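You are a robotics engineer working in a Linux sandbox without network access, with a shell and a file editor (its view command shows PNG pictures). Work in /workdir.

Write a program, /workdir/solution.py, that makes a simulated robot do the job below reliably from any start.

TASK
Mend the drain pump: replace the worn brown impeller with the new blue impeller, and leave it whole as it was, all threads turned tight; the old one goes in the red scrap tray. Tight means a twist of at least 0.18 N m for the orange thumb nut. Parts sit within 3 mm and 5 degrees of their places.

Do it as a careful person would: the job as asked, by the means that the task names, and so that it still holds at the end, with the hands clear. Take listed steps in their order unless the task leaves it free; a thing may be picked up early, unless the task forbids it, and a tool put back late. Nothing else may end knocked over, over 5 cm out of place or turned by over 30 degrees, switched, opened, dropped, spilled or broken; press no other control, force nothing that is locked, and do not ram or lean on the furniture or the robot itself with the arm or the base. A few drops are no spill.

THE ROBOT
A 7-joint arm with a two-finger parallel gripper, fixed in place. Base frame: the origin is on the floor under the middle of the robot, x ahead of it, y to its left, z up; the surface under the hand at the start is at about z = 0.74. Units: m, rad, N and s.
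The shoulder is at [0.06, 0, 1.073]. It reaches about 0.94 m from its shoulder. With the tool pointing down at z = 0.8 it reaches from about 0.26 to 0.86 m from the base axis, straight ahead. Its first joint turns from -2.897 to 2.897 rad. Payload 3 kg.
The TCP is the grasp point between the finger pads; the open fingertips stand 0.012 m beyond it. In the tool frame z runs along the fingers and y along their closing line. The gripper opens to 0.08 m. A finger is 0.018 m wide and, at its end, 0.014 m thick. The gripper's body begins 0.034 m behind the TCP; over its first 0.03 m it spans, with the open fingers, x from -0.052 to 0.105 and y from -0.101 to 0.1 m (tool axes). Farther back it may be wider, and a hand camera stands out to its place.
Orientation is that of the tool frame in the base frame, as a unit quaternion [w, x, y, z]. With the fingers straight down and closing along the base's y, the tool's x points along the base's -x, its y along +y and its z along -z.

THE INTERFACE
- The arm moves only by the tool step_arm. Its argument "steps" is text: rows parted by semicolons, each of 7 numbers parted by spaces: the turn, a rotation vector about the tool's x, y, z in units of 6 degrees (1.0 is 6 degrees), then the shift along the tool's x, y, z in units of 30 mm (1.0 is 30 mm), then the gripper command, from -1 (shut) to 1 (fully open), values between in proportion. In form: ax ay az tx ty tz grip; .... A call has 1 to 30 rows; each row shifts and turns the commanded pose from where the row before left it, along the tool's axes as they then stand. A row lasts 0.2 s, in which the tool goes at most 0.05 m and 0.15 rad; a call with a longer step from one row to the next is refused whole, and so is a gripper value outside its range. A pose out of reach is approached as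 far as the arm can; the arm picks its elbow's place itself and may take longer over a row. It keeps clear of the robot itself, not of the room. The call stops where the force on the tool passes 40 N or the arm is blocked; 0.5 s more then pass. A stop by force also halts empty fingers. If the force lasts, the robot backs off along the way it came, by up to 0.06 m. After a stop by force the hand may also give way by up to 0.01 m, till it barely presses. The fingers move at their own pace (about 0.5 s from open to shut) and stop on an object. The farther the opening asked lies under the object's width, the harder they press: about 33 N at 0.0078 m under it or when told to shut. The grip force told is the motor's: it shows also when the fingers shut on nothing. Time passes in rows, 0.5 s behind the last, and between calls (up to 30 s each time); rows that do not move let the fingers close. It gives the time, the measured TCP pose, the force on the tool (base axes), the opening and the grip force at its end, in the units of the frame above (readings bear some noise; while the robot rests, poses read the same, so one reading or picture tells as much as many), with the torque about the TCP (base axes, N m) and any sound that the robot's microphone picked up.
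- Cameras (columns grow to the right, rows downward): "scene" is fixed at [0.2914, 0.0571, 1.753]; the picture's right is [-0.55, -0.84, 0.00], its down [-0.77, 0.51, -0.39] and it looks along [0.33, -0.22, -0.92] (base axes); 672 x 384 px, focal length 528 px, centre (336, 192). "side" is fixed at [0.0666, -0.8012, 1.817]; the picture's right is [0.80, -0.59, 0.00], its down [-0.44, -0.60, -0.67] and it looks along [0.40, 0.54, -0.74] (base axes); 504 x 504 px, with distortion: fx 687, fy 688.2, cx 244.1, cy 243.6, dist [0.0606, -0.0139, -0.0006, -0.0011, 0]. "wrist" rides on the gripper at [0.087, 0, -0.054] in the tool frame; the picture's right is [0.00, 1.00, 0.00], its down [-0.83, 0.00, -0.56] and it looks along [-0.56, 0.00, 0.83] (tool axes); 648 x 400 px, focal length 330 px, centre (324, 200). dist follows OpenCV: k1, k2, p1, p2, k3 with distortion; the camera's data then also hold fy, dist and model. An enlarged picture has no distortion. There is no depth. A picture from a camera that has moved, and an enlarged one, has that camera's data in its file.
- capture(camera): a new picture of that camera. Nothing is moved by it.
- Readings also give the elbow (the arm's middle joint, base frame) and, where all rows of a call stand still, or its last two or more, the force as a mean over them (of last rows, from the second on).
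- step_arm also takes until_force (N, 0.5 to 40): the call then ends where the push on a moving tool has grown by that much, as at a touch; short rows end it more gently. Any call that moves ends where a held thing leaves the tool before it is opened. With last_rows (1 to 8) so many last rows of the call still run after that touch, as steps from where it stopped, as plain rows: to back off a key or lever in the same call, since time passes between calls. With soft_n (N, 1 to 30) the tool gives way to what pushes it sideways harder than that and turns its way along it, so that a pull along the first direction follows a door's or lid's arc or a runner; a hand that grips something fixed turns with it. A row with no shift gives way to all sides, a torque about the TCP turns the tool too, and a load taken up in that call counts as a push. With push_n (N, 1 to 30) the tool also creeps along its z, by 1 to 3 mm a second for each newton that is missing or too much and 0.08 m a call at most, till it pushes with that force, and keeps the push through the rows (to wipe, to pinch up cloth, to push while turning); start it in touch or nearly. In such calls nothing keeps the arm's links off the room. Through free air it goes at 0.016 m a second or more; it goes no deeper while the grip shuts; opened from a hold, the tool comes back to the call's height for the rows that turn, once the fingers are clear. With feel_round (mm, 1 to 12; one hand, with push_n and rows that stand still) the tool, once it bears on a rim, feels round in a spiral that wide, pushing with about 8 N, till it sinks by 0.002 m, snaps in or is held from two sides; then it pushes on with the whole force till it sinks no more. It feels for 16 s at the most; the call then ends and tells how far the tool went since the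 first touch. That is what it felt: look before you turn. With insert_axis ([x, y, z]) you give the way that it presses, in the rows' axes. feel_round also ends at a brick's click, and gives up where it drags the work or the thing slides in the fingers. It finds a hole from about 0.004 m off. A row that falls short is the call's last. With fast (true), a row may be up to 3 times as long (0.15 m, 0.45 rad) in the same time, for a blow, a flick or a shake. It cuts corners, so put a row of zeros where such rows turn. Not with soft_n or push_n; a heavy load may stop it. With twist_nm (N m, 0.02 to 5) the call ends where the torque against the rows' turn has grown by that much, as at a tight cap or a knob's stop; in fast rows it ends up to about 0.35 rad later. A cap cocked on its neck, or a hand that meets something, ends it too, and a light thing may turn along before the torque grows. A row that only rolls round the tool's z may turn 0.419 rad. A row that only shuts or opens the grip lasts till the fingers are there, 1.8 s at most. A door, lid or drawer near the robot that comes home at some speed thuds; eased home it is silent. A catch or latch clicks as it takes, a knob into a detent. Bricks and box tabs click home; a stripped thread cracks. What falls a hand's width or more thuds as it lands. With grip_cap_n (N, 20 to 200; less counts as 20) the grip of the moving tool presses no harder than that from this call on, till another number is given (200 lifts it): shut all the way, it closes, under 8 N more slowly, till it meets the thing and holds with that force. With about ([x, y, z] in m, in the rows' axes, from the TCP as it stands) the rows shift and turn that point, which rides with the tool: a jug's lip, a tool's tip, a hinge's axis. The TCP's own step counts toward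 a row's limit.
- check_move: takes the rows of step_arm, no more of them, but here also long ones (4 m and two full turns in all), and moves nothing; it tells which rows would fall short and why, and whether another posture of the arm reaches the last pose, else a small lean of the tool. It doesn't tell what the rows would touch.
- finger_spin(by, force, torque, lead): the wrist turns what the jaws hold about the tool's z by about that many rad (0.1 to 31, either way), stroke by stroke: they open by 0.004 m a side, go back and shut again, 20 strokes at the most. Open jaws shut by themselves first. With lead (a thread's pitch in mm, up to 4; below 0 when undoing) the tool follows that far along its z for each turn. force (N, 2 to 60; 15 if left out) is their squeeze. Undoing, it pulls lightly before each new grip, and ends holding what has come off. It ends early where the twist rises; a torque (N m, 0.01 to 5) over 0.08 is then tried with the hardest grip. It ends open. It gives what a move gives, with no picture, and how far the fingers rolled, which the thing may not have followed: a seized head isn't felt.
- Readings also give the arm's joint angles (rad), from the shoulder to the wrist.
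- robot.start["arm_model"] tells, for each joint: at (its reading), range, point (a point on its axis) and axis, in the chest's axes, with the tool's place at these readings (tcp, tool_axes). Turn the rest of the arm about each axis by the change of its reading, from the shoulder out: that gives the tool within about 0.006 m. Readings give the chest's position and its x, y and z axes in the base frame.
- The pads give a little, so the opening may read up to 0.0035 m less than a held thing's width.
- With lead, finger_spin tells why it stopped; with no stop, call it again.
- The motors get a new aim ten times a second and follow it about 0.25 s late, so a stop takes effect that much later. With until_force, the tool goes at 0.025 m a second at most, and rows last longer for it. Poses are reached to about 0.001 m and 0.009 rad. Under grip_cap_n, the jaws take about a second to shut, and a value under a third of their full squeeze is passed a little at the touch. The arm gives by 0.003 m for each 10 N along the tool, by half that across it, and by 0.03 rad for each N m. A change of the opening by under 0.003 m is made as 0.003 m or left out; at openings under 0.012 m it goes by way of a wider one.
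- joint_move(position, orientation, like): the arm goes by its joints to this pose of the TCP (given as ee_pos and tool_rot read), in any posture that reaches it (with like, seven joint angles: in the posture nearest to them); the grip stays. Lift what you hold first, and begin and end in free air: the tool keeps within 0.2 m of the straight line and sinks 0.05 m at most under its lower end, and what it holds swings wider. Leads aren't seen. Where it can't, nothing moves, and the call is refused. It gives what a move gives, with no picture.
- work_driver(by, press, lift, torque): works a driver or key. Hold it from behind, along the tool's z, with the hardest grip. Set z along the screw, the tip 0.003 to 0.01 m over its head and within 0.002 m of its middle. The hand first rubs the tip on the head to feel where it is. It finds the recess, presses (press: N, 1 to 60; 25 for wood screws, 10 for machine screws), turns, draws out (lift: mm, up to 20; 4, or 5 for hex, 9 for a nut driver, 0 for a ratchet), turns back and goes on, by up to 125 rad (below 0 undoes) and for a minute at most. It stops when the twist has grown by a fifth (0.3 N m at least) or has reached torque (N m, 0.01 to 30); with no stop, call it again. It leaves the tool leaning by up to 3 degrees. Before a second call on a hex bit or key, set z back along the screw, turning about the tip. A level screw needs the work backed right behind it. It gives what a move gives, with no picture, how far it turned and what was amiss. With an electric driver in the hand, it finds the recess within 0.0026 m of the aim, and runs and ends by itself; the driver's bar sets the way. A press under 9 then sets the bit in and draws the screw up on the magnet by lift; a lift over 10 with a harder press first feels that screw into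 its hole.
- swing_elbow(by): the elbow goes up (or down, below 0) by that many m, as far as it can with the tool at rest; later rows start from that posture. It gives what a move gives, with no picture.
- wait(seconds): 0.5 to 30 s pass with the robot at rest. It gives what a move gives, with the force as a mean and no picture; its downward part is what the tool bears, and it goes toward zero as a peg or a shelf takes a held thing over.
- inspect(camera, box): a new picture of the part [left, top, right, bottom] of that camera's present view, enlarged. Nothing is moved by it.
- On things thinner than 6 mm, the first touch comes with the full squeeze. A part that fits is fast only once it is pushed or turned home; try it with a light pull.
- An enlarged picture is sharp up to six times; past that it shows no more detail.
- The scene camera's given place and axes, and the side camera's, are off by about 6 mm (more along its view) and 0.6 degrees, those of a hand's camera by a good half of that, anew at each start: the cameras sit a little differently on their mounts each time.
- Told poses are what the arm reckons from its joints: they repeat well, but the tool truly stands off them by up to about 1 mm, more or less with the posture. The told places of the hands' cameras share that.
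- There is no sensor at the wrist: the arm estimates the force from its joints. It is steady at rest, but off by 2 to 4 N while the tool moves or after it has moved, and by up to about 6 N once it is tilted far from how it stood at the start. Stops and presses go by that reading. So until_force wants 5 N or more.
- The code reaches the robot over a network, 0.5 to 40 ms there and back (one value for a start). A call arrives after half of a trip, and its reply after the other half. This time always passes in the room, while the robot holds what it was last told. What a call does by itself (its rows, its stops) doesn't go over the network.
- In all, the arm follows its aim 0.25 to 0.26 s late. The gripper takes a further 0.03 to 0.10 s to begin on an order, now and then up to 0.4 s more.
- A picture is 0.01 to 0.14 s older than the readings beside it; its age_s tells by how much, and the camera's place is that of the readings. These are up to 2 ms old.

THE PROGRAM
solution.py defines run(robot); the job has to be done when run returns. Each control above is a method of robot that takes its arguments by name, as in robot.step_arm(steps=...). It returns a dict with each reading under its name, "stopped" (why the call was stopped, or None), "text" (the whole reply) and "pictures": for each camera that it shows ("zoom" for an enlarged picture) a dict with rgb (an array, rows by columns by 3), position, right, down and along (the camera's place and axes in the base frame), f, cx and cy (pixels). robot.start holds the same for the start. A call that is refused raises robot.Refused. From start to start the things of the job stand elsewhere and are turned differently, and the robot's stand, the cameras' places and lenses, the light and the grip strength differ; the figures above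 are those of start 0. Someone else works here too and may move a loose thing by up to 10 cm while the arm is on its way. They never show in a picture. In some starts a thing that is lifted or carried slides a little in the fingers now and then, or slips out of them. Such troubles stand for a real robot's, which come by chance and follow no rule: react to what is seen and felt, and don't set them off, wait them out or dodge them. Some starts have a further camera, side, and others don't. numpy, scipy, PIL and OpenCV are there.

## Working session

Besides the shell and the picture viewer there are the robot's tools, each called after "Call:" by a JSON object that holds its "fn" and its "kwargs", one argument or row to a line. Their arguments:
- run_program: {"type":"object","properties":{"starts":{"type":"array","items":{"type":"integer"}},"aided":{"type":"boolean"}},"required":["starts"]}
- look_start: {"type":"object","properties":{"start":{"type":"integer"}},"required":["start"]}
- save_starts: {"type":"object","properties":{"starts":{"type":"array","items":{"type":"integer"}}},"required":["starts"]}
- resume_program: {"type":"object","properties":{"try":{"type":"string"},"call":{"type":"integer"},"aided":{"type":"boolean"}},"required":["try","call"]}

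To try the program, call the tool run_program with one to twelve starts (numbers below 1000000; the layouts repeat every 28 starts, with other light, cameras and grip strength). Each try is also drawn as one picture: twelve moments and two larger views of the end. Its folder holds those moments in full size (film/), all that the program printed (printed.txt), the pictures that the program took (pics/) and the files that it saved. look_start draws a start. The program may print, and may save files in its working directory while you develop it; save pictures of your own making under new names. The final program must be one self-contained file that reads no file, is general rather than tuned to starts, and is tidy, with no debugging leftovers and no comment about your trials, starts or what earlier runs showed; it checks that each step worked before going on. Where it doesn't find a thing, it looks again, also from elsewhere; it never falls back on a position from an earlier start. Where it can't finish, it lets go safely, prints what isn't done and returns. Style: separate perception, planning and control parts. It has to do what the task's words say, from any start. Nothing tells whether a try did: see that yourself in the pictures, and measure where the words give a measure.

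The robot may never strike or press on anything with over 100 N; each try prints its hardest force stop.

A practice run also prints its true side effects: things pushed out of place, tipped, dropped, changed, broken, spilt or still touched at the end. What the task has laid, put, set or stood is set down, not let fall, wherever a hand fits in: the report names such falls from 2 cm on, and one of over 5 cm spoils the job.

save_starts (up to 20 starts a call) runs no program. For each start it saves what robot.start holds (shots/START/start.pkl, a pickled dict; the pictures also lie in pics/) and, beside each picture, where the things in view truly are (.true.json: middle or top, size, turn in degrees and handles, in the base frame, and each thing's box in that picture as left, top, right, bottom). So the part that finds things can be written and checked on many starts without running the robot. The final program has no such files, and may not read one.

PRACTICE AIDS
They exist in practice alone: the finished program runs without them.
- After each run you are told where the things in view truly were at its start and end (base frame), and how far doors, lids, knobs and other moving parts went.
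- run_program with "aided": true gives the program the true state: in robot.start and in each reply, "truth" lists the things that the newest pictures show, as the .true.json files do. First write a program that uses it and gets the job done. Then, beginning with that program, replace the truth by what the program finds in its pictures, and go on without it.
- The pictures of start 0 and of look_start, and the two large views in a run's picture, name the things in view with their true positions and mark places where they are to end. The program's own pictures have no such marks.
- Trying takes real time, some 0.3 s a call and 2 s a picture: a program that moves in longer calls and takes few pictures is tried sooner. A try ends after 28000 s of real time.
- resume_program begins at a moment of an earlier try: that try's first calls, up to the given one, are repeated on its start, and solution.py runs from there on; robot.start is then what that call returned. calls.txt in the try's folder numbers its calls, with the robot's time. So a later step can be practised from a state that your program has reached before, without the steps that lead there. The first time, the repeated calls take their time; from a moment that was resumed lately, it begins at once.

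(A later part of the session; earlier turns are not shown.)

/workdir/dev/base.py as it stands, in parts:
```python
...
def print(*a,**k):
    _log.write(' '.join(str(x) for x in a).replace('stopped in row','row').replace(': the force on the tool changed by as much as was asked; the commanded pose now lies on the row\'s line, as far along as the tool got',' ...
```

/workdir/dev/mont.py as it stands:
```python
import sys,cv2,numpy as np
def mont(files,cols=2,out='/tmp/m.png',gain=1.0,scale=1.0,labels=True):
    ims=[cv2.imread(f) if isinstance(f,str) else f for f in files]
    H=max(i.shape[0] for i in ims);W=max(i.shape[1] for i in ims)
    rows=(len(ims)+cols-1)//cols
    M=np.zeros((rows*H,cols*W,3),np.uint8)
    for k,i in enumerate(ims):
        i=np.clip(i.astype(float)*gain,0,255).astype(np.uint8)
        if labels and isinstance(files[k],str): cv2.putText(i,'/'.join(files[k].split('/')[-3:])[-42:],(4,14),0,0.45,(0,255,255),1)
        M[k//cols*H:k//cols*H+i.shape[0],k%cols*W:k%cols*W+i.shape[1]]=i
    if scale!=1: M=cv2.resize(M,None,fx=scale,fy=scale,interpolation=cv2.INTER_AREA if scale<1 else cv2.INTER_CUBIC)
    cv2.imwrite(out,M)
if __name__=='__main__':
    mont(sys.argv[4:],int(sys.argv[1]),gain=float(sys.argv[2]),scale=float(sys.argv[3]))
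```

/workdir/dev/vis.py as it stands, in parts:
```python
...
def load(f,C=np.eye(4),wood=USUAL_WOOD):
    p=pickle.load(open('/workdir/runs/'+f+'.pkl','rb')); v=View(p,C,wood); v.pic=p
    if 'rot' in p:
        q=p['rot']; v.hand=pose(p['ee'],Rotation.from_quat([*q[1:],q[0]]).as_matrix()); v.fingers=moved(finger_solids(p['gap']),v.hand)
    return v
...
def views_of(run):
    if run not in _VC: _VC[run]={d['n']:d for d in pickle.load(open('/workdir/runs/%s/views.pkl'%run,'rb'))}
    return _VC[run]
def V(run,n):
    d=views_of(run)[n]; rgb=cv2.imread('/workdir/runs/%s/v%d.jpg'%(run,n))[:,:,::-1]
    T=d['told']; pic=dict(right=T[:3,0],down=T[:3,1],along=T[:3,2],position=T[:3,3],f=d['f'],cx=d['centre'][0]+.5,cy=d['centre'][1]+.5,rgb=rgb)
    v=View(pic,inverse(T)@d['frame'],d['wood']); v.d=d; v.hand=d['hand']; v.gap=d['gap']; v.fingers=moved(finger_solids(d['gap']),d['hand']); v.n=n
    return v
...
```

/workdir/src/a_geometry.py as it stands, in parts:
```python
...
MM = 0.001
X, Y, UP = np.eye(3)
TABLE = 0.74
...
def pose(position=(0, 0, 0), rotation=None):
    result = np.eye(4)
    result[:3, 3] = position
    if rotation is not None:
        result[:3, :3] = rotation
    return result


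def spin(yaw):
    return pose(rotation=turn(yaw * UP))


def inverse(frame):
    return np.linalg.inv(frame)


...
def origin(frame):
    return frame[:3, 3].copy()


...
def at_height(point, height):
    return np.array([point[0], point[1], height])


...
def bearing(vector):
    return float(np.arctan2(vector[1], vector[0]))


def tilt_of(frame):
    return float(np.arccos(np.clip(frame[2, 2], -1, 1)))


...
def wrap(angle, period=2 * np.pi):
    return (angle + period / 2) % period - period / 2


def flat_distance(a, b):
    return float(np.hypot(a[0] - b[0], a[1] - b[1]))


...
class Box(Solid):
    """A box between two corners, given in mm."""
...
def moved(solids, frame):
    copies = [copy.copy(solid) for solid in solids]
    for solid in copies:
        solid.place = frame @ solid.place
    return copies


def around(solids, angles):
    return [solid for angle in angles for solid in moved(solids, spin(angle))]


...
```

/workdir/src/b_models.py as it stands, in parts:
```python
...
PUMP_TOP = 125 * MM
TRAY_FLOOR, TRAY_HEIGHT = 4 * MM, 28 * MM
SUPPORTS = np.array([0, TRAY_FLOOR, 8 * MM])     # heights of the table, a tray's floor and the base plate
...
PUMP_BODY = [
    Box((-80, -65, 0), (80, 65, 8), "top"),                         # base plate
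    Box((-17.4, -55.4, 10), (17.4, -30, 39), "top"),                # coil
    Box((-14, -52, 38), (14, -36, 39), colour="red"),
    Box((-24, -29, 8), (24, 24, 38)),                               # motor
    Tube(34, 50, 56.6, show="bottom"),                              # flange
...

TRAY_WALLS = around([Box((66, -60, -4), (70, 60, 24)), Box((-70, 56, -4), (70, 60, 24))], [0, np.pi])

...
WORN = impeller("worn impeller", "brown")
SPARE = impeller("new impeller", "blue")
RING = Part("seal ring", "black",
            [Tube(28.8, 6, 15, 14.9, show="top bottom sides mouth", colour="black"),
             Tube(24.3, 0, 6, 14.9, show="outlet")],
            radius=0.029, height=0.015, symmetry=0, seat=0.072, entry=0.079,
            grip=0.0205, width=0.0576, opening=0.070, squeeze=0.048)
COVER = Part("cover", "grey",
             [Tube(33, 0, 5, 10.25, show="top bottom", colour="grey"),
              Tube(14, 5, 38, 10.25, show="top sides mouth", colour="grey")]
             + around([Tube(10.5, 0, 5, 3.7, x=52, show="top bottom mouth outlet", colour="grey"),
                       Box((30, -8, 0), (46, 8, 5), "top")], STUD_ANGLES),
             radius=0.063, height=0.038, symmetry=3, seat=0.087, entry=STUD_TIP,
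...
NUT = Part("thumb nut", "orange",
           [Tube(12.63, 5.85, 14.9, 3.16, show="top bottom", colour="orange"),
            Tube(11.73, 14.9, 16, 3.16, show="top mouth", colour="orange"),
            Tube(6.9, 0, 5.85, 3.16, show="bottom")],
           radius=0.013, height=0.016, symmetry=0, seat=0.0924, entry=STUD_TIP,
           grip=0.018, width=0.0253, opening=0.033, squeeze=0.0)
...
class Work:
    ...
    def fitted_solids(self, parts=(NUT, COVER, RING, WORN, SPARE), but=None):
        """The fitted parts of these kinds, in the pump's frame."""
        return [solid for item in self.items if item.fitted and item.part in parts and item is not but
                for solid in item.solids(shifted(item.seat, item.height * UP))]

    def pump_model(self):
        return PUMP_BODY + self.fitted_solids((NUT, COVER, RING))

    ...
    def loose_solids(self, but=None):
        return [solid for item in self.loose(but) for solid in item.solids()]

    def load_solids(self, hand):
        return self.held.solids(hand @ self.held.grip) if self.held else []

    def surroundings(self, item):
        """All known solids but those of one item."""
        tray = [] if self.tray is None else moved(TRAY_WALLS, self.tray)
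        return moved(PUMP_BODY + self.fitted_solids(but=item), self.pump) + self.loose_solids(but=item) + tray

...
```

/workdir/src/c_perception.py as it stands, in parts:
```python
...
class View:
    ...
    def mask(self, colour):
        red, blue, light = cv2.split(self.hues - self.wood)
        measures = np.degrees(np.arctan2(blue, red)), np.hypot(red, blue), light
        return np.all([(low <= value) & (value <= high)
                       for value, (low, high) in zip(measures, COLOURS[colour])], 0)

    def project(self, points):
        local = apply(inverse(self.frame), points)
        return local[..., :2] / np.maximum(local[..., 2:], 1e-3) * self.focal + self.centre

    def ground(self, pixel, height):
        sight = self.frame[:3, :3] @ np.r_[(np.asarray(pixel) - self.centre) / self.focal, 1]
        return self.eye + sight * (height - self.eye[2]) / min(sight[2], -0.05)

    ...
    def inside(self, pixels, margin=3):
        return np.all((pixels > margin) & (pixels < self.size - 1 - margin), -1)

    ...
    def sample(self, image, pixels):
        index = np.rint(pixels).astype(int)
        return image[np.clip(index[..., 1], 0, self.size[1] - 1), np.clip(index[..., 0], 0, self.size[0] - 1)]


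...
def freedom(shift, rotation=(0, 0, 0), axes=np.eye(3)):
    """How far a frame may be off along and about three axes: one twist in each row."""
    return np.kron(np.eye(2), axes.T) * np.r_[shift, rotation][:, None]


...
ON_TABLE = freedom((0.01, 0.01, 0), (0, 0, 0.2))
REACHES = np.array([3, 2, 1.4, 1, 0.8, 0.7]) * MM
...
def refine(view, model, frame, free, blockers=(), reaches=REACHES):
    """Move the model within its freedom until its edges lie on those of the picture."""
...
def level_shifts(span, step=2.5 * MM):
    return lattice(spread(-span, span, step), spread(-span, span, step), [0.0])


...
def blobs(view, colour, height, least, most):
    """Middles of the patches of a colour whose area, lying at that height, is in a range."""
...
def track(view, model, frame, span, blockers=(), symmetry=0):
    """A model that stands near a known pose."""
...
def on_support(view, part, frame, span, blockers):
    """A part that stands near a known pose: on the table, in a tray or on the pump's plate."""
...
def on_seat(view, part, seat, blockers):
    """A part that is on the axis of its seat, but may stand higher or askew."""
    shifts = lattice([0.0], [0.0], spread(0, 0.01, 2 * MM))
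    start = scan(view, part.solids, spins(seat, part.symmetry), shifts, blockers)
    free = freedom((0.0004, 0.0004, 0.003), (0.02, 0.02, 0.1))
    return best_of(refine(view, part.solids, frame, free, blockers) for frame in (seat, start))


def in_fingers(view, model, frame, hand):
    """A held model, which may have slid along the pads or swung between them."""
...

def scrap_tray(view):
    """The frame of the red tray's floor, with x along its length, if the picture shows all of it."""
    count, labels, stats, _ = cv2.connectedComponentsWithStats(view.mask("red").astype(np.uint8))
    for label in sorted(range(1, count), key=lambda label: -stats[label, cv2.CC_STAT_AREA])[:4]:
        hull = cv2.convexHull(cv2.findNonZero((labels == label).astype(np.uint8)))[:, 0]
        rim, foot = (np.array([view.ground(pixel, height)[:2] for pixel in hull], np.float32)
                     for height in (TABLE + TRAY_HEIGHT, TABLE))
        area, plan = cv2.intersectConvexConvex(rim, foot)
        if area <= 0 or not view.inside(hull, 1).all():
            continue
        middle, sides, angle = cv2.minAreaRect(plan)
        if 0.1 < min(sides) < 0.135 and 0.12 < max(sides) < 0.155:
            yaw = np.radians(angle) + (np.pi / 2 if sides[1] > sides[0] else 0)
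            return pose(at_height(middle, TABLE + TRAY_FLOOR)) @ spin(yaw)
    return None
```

View /tmp/m.png

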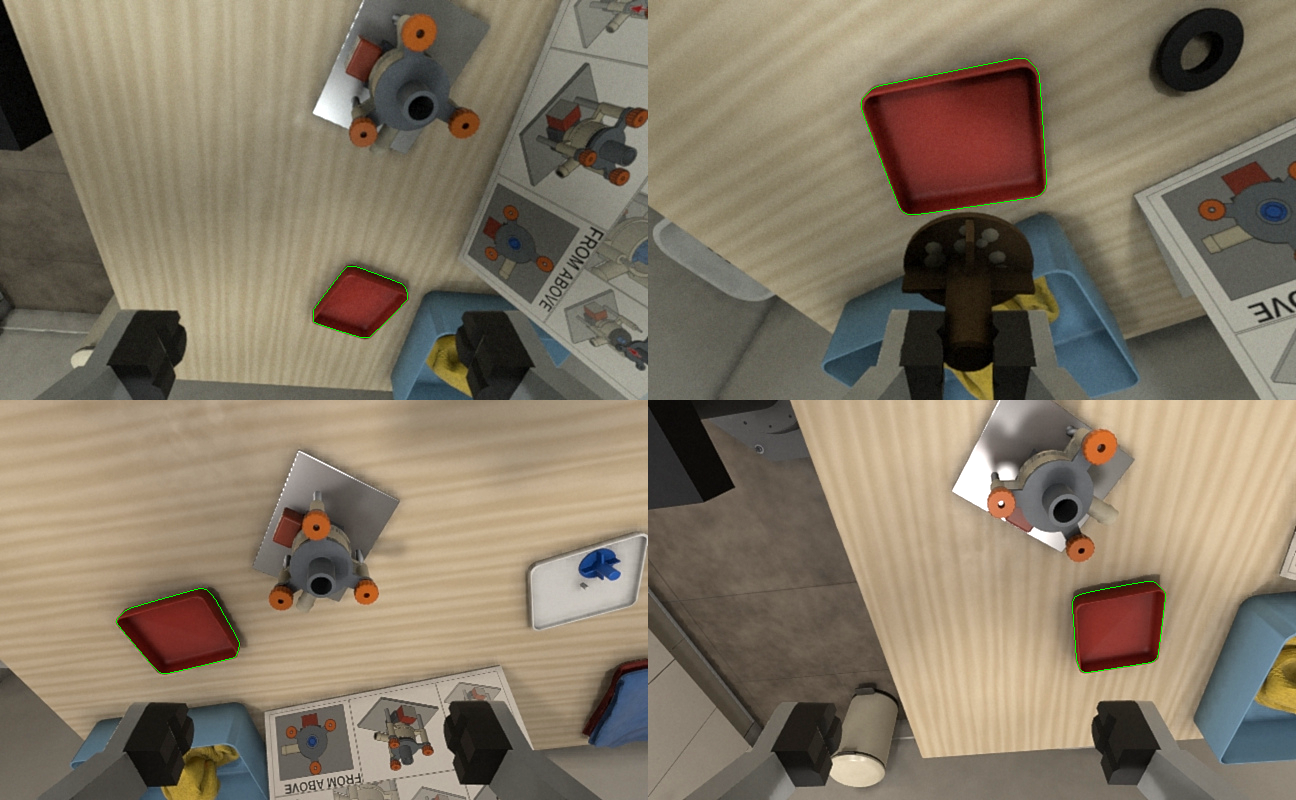

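```bash
cd /workdir; python3 - <<'E'
p='src/c_perception.py'
s=open(p).read()
s=s[:s.index('def scrap_tray(view):')]+'''def scrap_tray(view):
    """The frame of the red tray's floor, with x along its length, if the picture shows all of it."""
    _, labels, stats, middles = cv2.connectedComponentsWithStats(view.mask("red").astype(np.uint8))
    for label in 1 + np.argsort(-stats[1:, cv2.CC_STAT_AREA])[:4]:
        hull = cv2.convexHull(cv2.findNonZero((labels == label).astype(np.uint8)))[:, 0]
        covered = cv2.fillConvexPoly(np.zeros(labels.shape, np.uint8), hull, 1) > 0
        plan = view.ground(middles[label], TABLE) + level_shifts(0.13, 1.5 * MM)
        for height in (0, TRAY_HEIGHT):
            plan = plan[view.sample(covered, view.project(plan + height * UP))]
        if len(plan) < 100 or not view.inside(hull, 1).all():
            continue
        middle, sides, angle = cv2.minAreaRect(plan[:, :2].astype(np.float32))
        if 0.1 < min(sides) < 0.13 and 0.12 < max(sides) < 0.15:
            yaw = np.radians(angle) + (np.pi / 2 if sides[1] > sides[0] else 0)
            return pose(at_height(middle, TABLE + TRAY_FLOOR)) @ spin(yaw)
    return None


def see_pump(work, view):
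    """Bring the pump's pose up to date. The cover and the ring have play, so they only guide the fit."""
    blockers = work.load_solids(view.hand) + work.loose_solids()
    fit = track(view, work.pump_model(), work.pump, 0.01, blockers)
    if fit.edges < 0.58:
        return False
    blockers += moved(work.fitted_solids((COVER, RING, WORN, SPARE)), fit.frame)
    work.pump = refine(view, PUMP_BODY + work.fitted_solids((NUT,)), fit.frame, ON_TABLE, blockers, REACHES[2:]).frame
    return True


def see_seated(work, view, item):
    """Whether an item stands straight over its seat; if so, its height is noted."""
    seat = work.seat(item)
    fit = on_seat(view, item.part, seat, work.surroundings(item))
    if not fit.good or flat_distance(origin(fit.frame), origin(seat)) > 2 * MM or tilt_of(fit.frame) > 0.06:
        return False
    item.fitted, item.height = True, fit.frame[2, 3] - seat[2, 3]
    item.frame = pose(origin(fit.frame)) @ spin(bearing(fit.frame[:3, 0]))
    return True


def see_between_fingers(work, view, item):
    """Place a fitted item more finely from close by, keeping the height that was seen from above."""
    free = freedom((0.001, 0.001, 0.0001), (0, 0, 0.05))
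    fit = refine(view, item.part.solids, item.frame, free, work.surroundings(item), REACHES[1:])
    if fit.good:
        item.frame = fit.frame
    return fit.good


def see_loose(work, view, item, span):
    fit = on_support(view, item.part, item.frame, span, work.surroundings(item))
    if fit.good:
        item.frame = fit.frame
    return fit.good


def see_load(work, view):
    """Bring the held item's place in the fingers up to date."""
    item = work.held
    solids = item.part.solids
    if item.part is RING:
        squash = np.diag([1, min(1, view.gap / RING.width), 1, 1])
        solids = moved(solids, inverse(item.grip) @ squash @ item.grip)
    fit = in_fingers(view, solids, view.hand @ item.grip, view.hand)
    if fit.good:
        item.grip = inverse(view.hand) @ fit.frame
    return fit.good


def candidates(work, view, item, near):
    """Patches of an item's colour and size that are not its twins, the nearest first."""
    part = item.part
    area = np.pi * part.radius ** 2
    twins = [origin(work.seat(other) if other.fitted else other.frame) + 0.01 * UP for other in work.items
             if other.part is part and other is not item and (other.fitted or other.frame is not None)]
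    points = [point for point in blobs(view, part.colour, TABLE + 0.4 * part.height, 0.12 * area, 3 * area)
              if all(flat_distance(view.ground(view.project(point), twin[2]), twin) > 0.012 for twin in twins)]
    return sorted(points, key=lambda point: flat_distance(point, near))[:6]


'''
open(p,'w').write(s)
p='src/b_models.py'
s=open(p).read()
s=s.replace('TRAY_FLOOR, TRAY_HEIGHT = 4 * MM, 28 * MM','TRAY_FLOOR, TRAY_HEIGHT = 4 * MM, 31 * MM')
s=s.replace('TRAY_WALLS = around([Box((66, -60, -4), (70, 60, 24)), Box((-70, 56, -4), (70, 60, 24))], [0, np.pi])','TRAY_WALLS = around([Box((64, -57, -4), (67, 57, 27)), Box((-67, 54, -4), (67, 57, 27))], [0, np.pi])')
open(p,'w').write(s)
E
cat > /tmp/t.py <<'E'
exec(open('/workdir/dev/vis.py').read())
import os
for s in (0,1,2,3,5,8,9,14,18,19,23,25):
    run='012_start%d'%s
    D=views_of(run)
    T=[t for f in glob.glob('/workdir/shots/%d/pics/*scene*.true.json'%s) for t in (lambda j: j if isinstance(j,list) else j.get('things',j))(json.load(open(f)))]
    t=[t for t in T if 'scrap' in t['name']][0]
    out=[]
    for n in sorted(D):
        if D[n]['f']<331 and D[n]['hand'][2,3]>0.96 and n>25:
            v=V(run,n); F=scrap_tray(v)
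            if F is not None: out.append((n,np.round((origin(F)-t.get('centre',t.get('top')))[:2]*1000).tolist(), round(np.degrees(wrap(bearing(F[:3,0])-np.radians(t['yaw']),np.pi)))))
    print(s,out[:6])
E
python3 /tmp/t.py
```

```text
0 [(35, [3.0, -2.0], 0), (38, [3.0, -1.0], -1), (292, [3.0, -0.0], 0)]
1 [(36, [-1.0, 0.0], 1), (39, [-0.0, 0.0], 1), (250, [-1.0, 0.0], 0), (252, [-1.0, 0.0], 0), (255, [-1.0, 2.0], 0), (275, [-1.0, 0.0], 1)]
2 [(38, [-1.0, 2.0], 0), (291, [-0.0, -0.0], 0)]
3 [(36, [-2.0, -0.0], 0), (39, [-1.0, 0.0], 0), (122, [-2.0, -0.0], 0), (329, [-2.0, 0.0], 0), (330, [-2.0, -0.0], 0), (333, [-1.0, 0.0], 0)]
5 [(35, [0.0, 0.0], 0), (38, [-0.0, 1.0], 0), (284, [-0.0, 1.0], 0), (285, [-0.0, 2.0], 0), (288, [-0.0, 2.0], 0), (289, [-0.0, 2.0], 0)]
8 [(36, [1.0, 2.0], 1), (39, [1.0, 0.0], 0), (326, [1.0, 1.0], 1), (330, [1.0, 0.0], 0), (333, [2.0, 1.0], 0), (334, [2.0, 1.0], 0)]
9 [(36, [-1.0, -1.0], 0), (39, [-1.0, -1.0], -1), (108, [-0.0, -1.0], 0), (113, [-0.0, -1.0], 0), (120, [-0.0, -1.0], -1), (124, [-1.0, -1.0], 0)]
14 [(38, [-0.0, -2.0], -1), (291, [1.0, -2.0], -1), (432, [2.0, -2.0], -1), (437, [-1.0, -2.0], 0), (452, [-2.0, -2.0], 0)]
18 [(39, [1.0, -3.0], 0), (337, [1.0, -1.0], 0), (411, [1.0, -1.0], -1), (634, [2.0, -2.0], 0)]
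19 [(35, [-1.0, -1.0], -1), (38, [0.0, 0.0], 0), (288, [-1.0, -1.0], 0), (289, [-1.0, -1.0], 0), (292, [-1.0, -1.0], -1), (293, [-1.0, -1.0], -1)]
23 [(39, [-1.0, -2.0], 0), (311, [-2.0, 1.0], 0), (315, [-2.0, 2.0], 0), (326, [-2.0, 1.0], 0), (330, [-2.0, 2.0], 0), (341, [-2.0, 1.0], 0)]
25 [(39, [-1.0, -1.0], 1), (297, [-0.0, 0.0], 1)]
```

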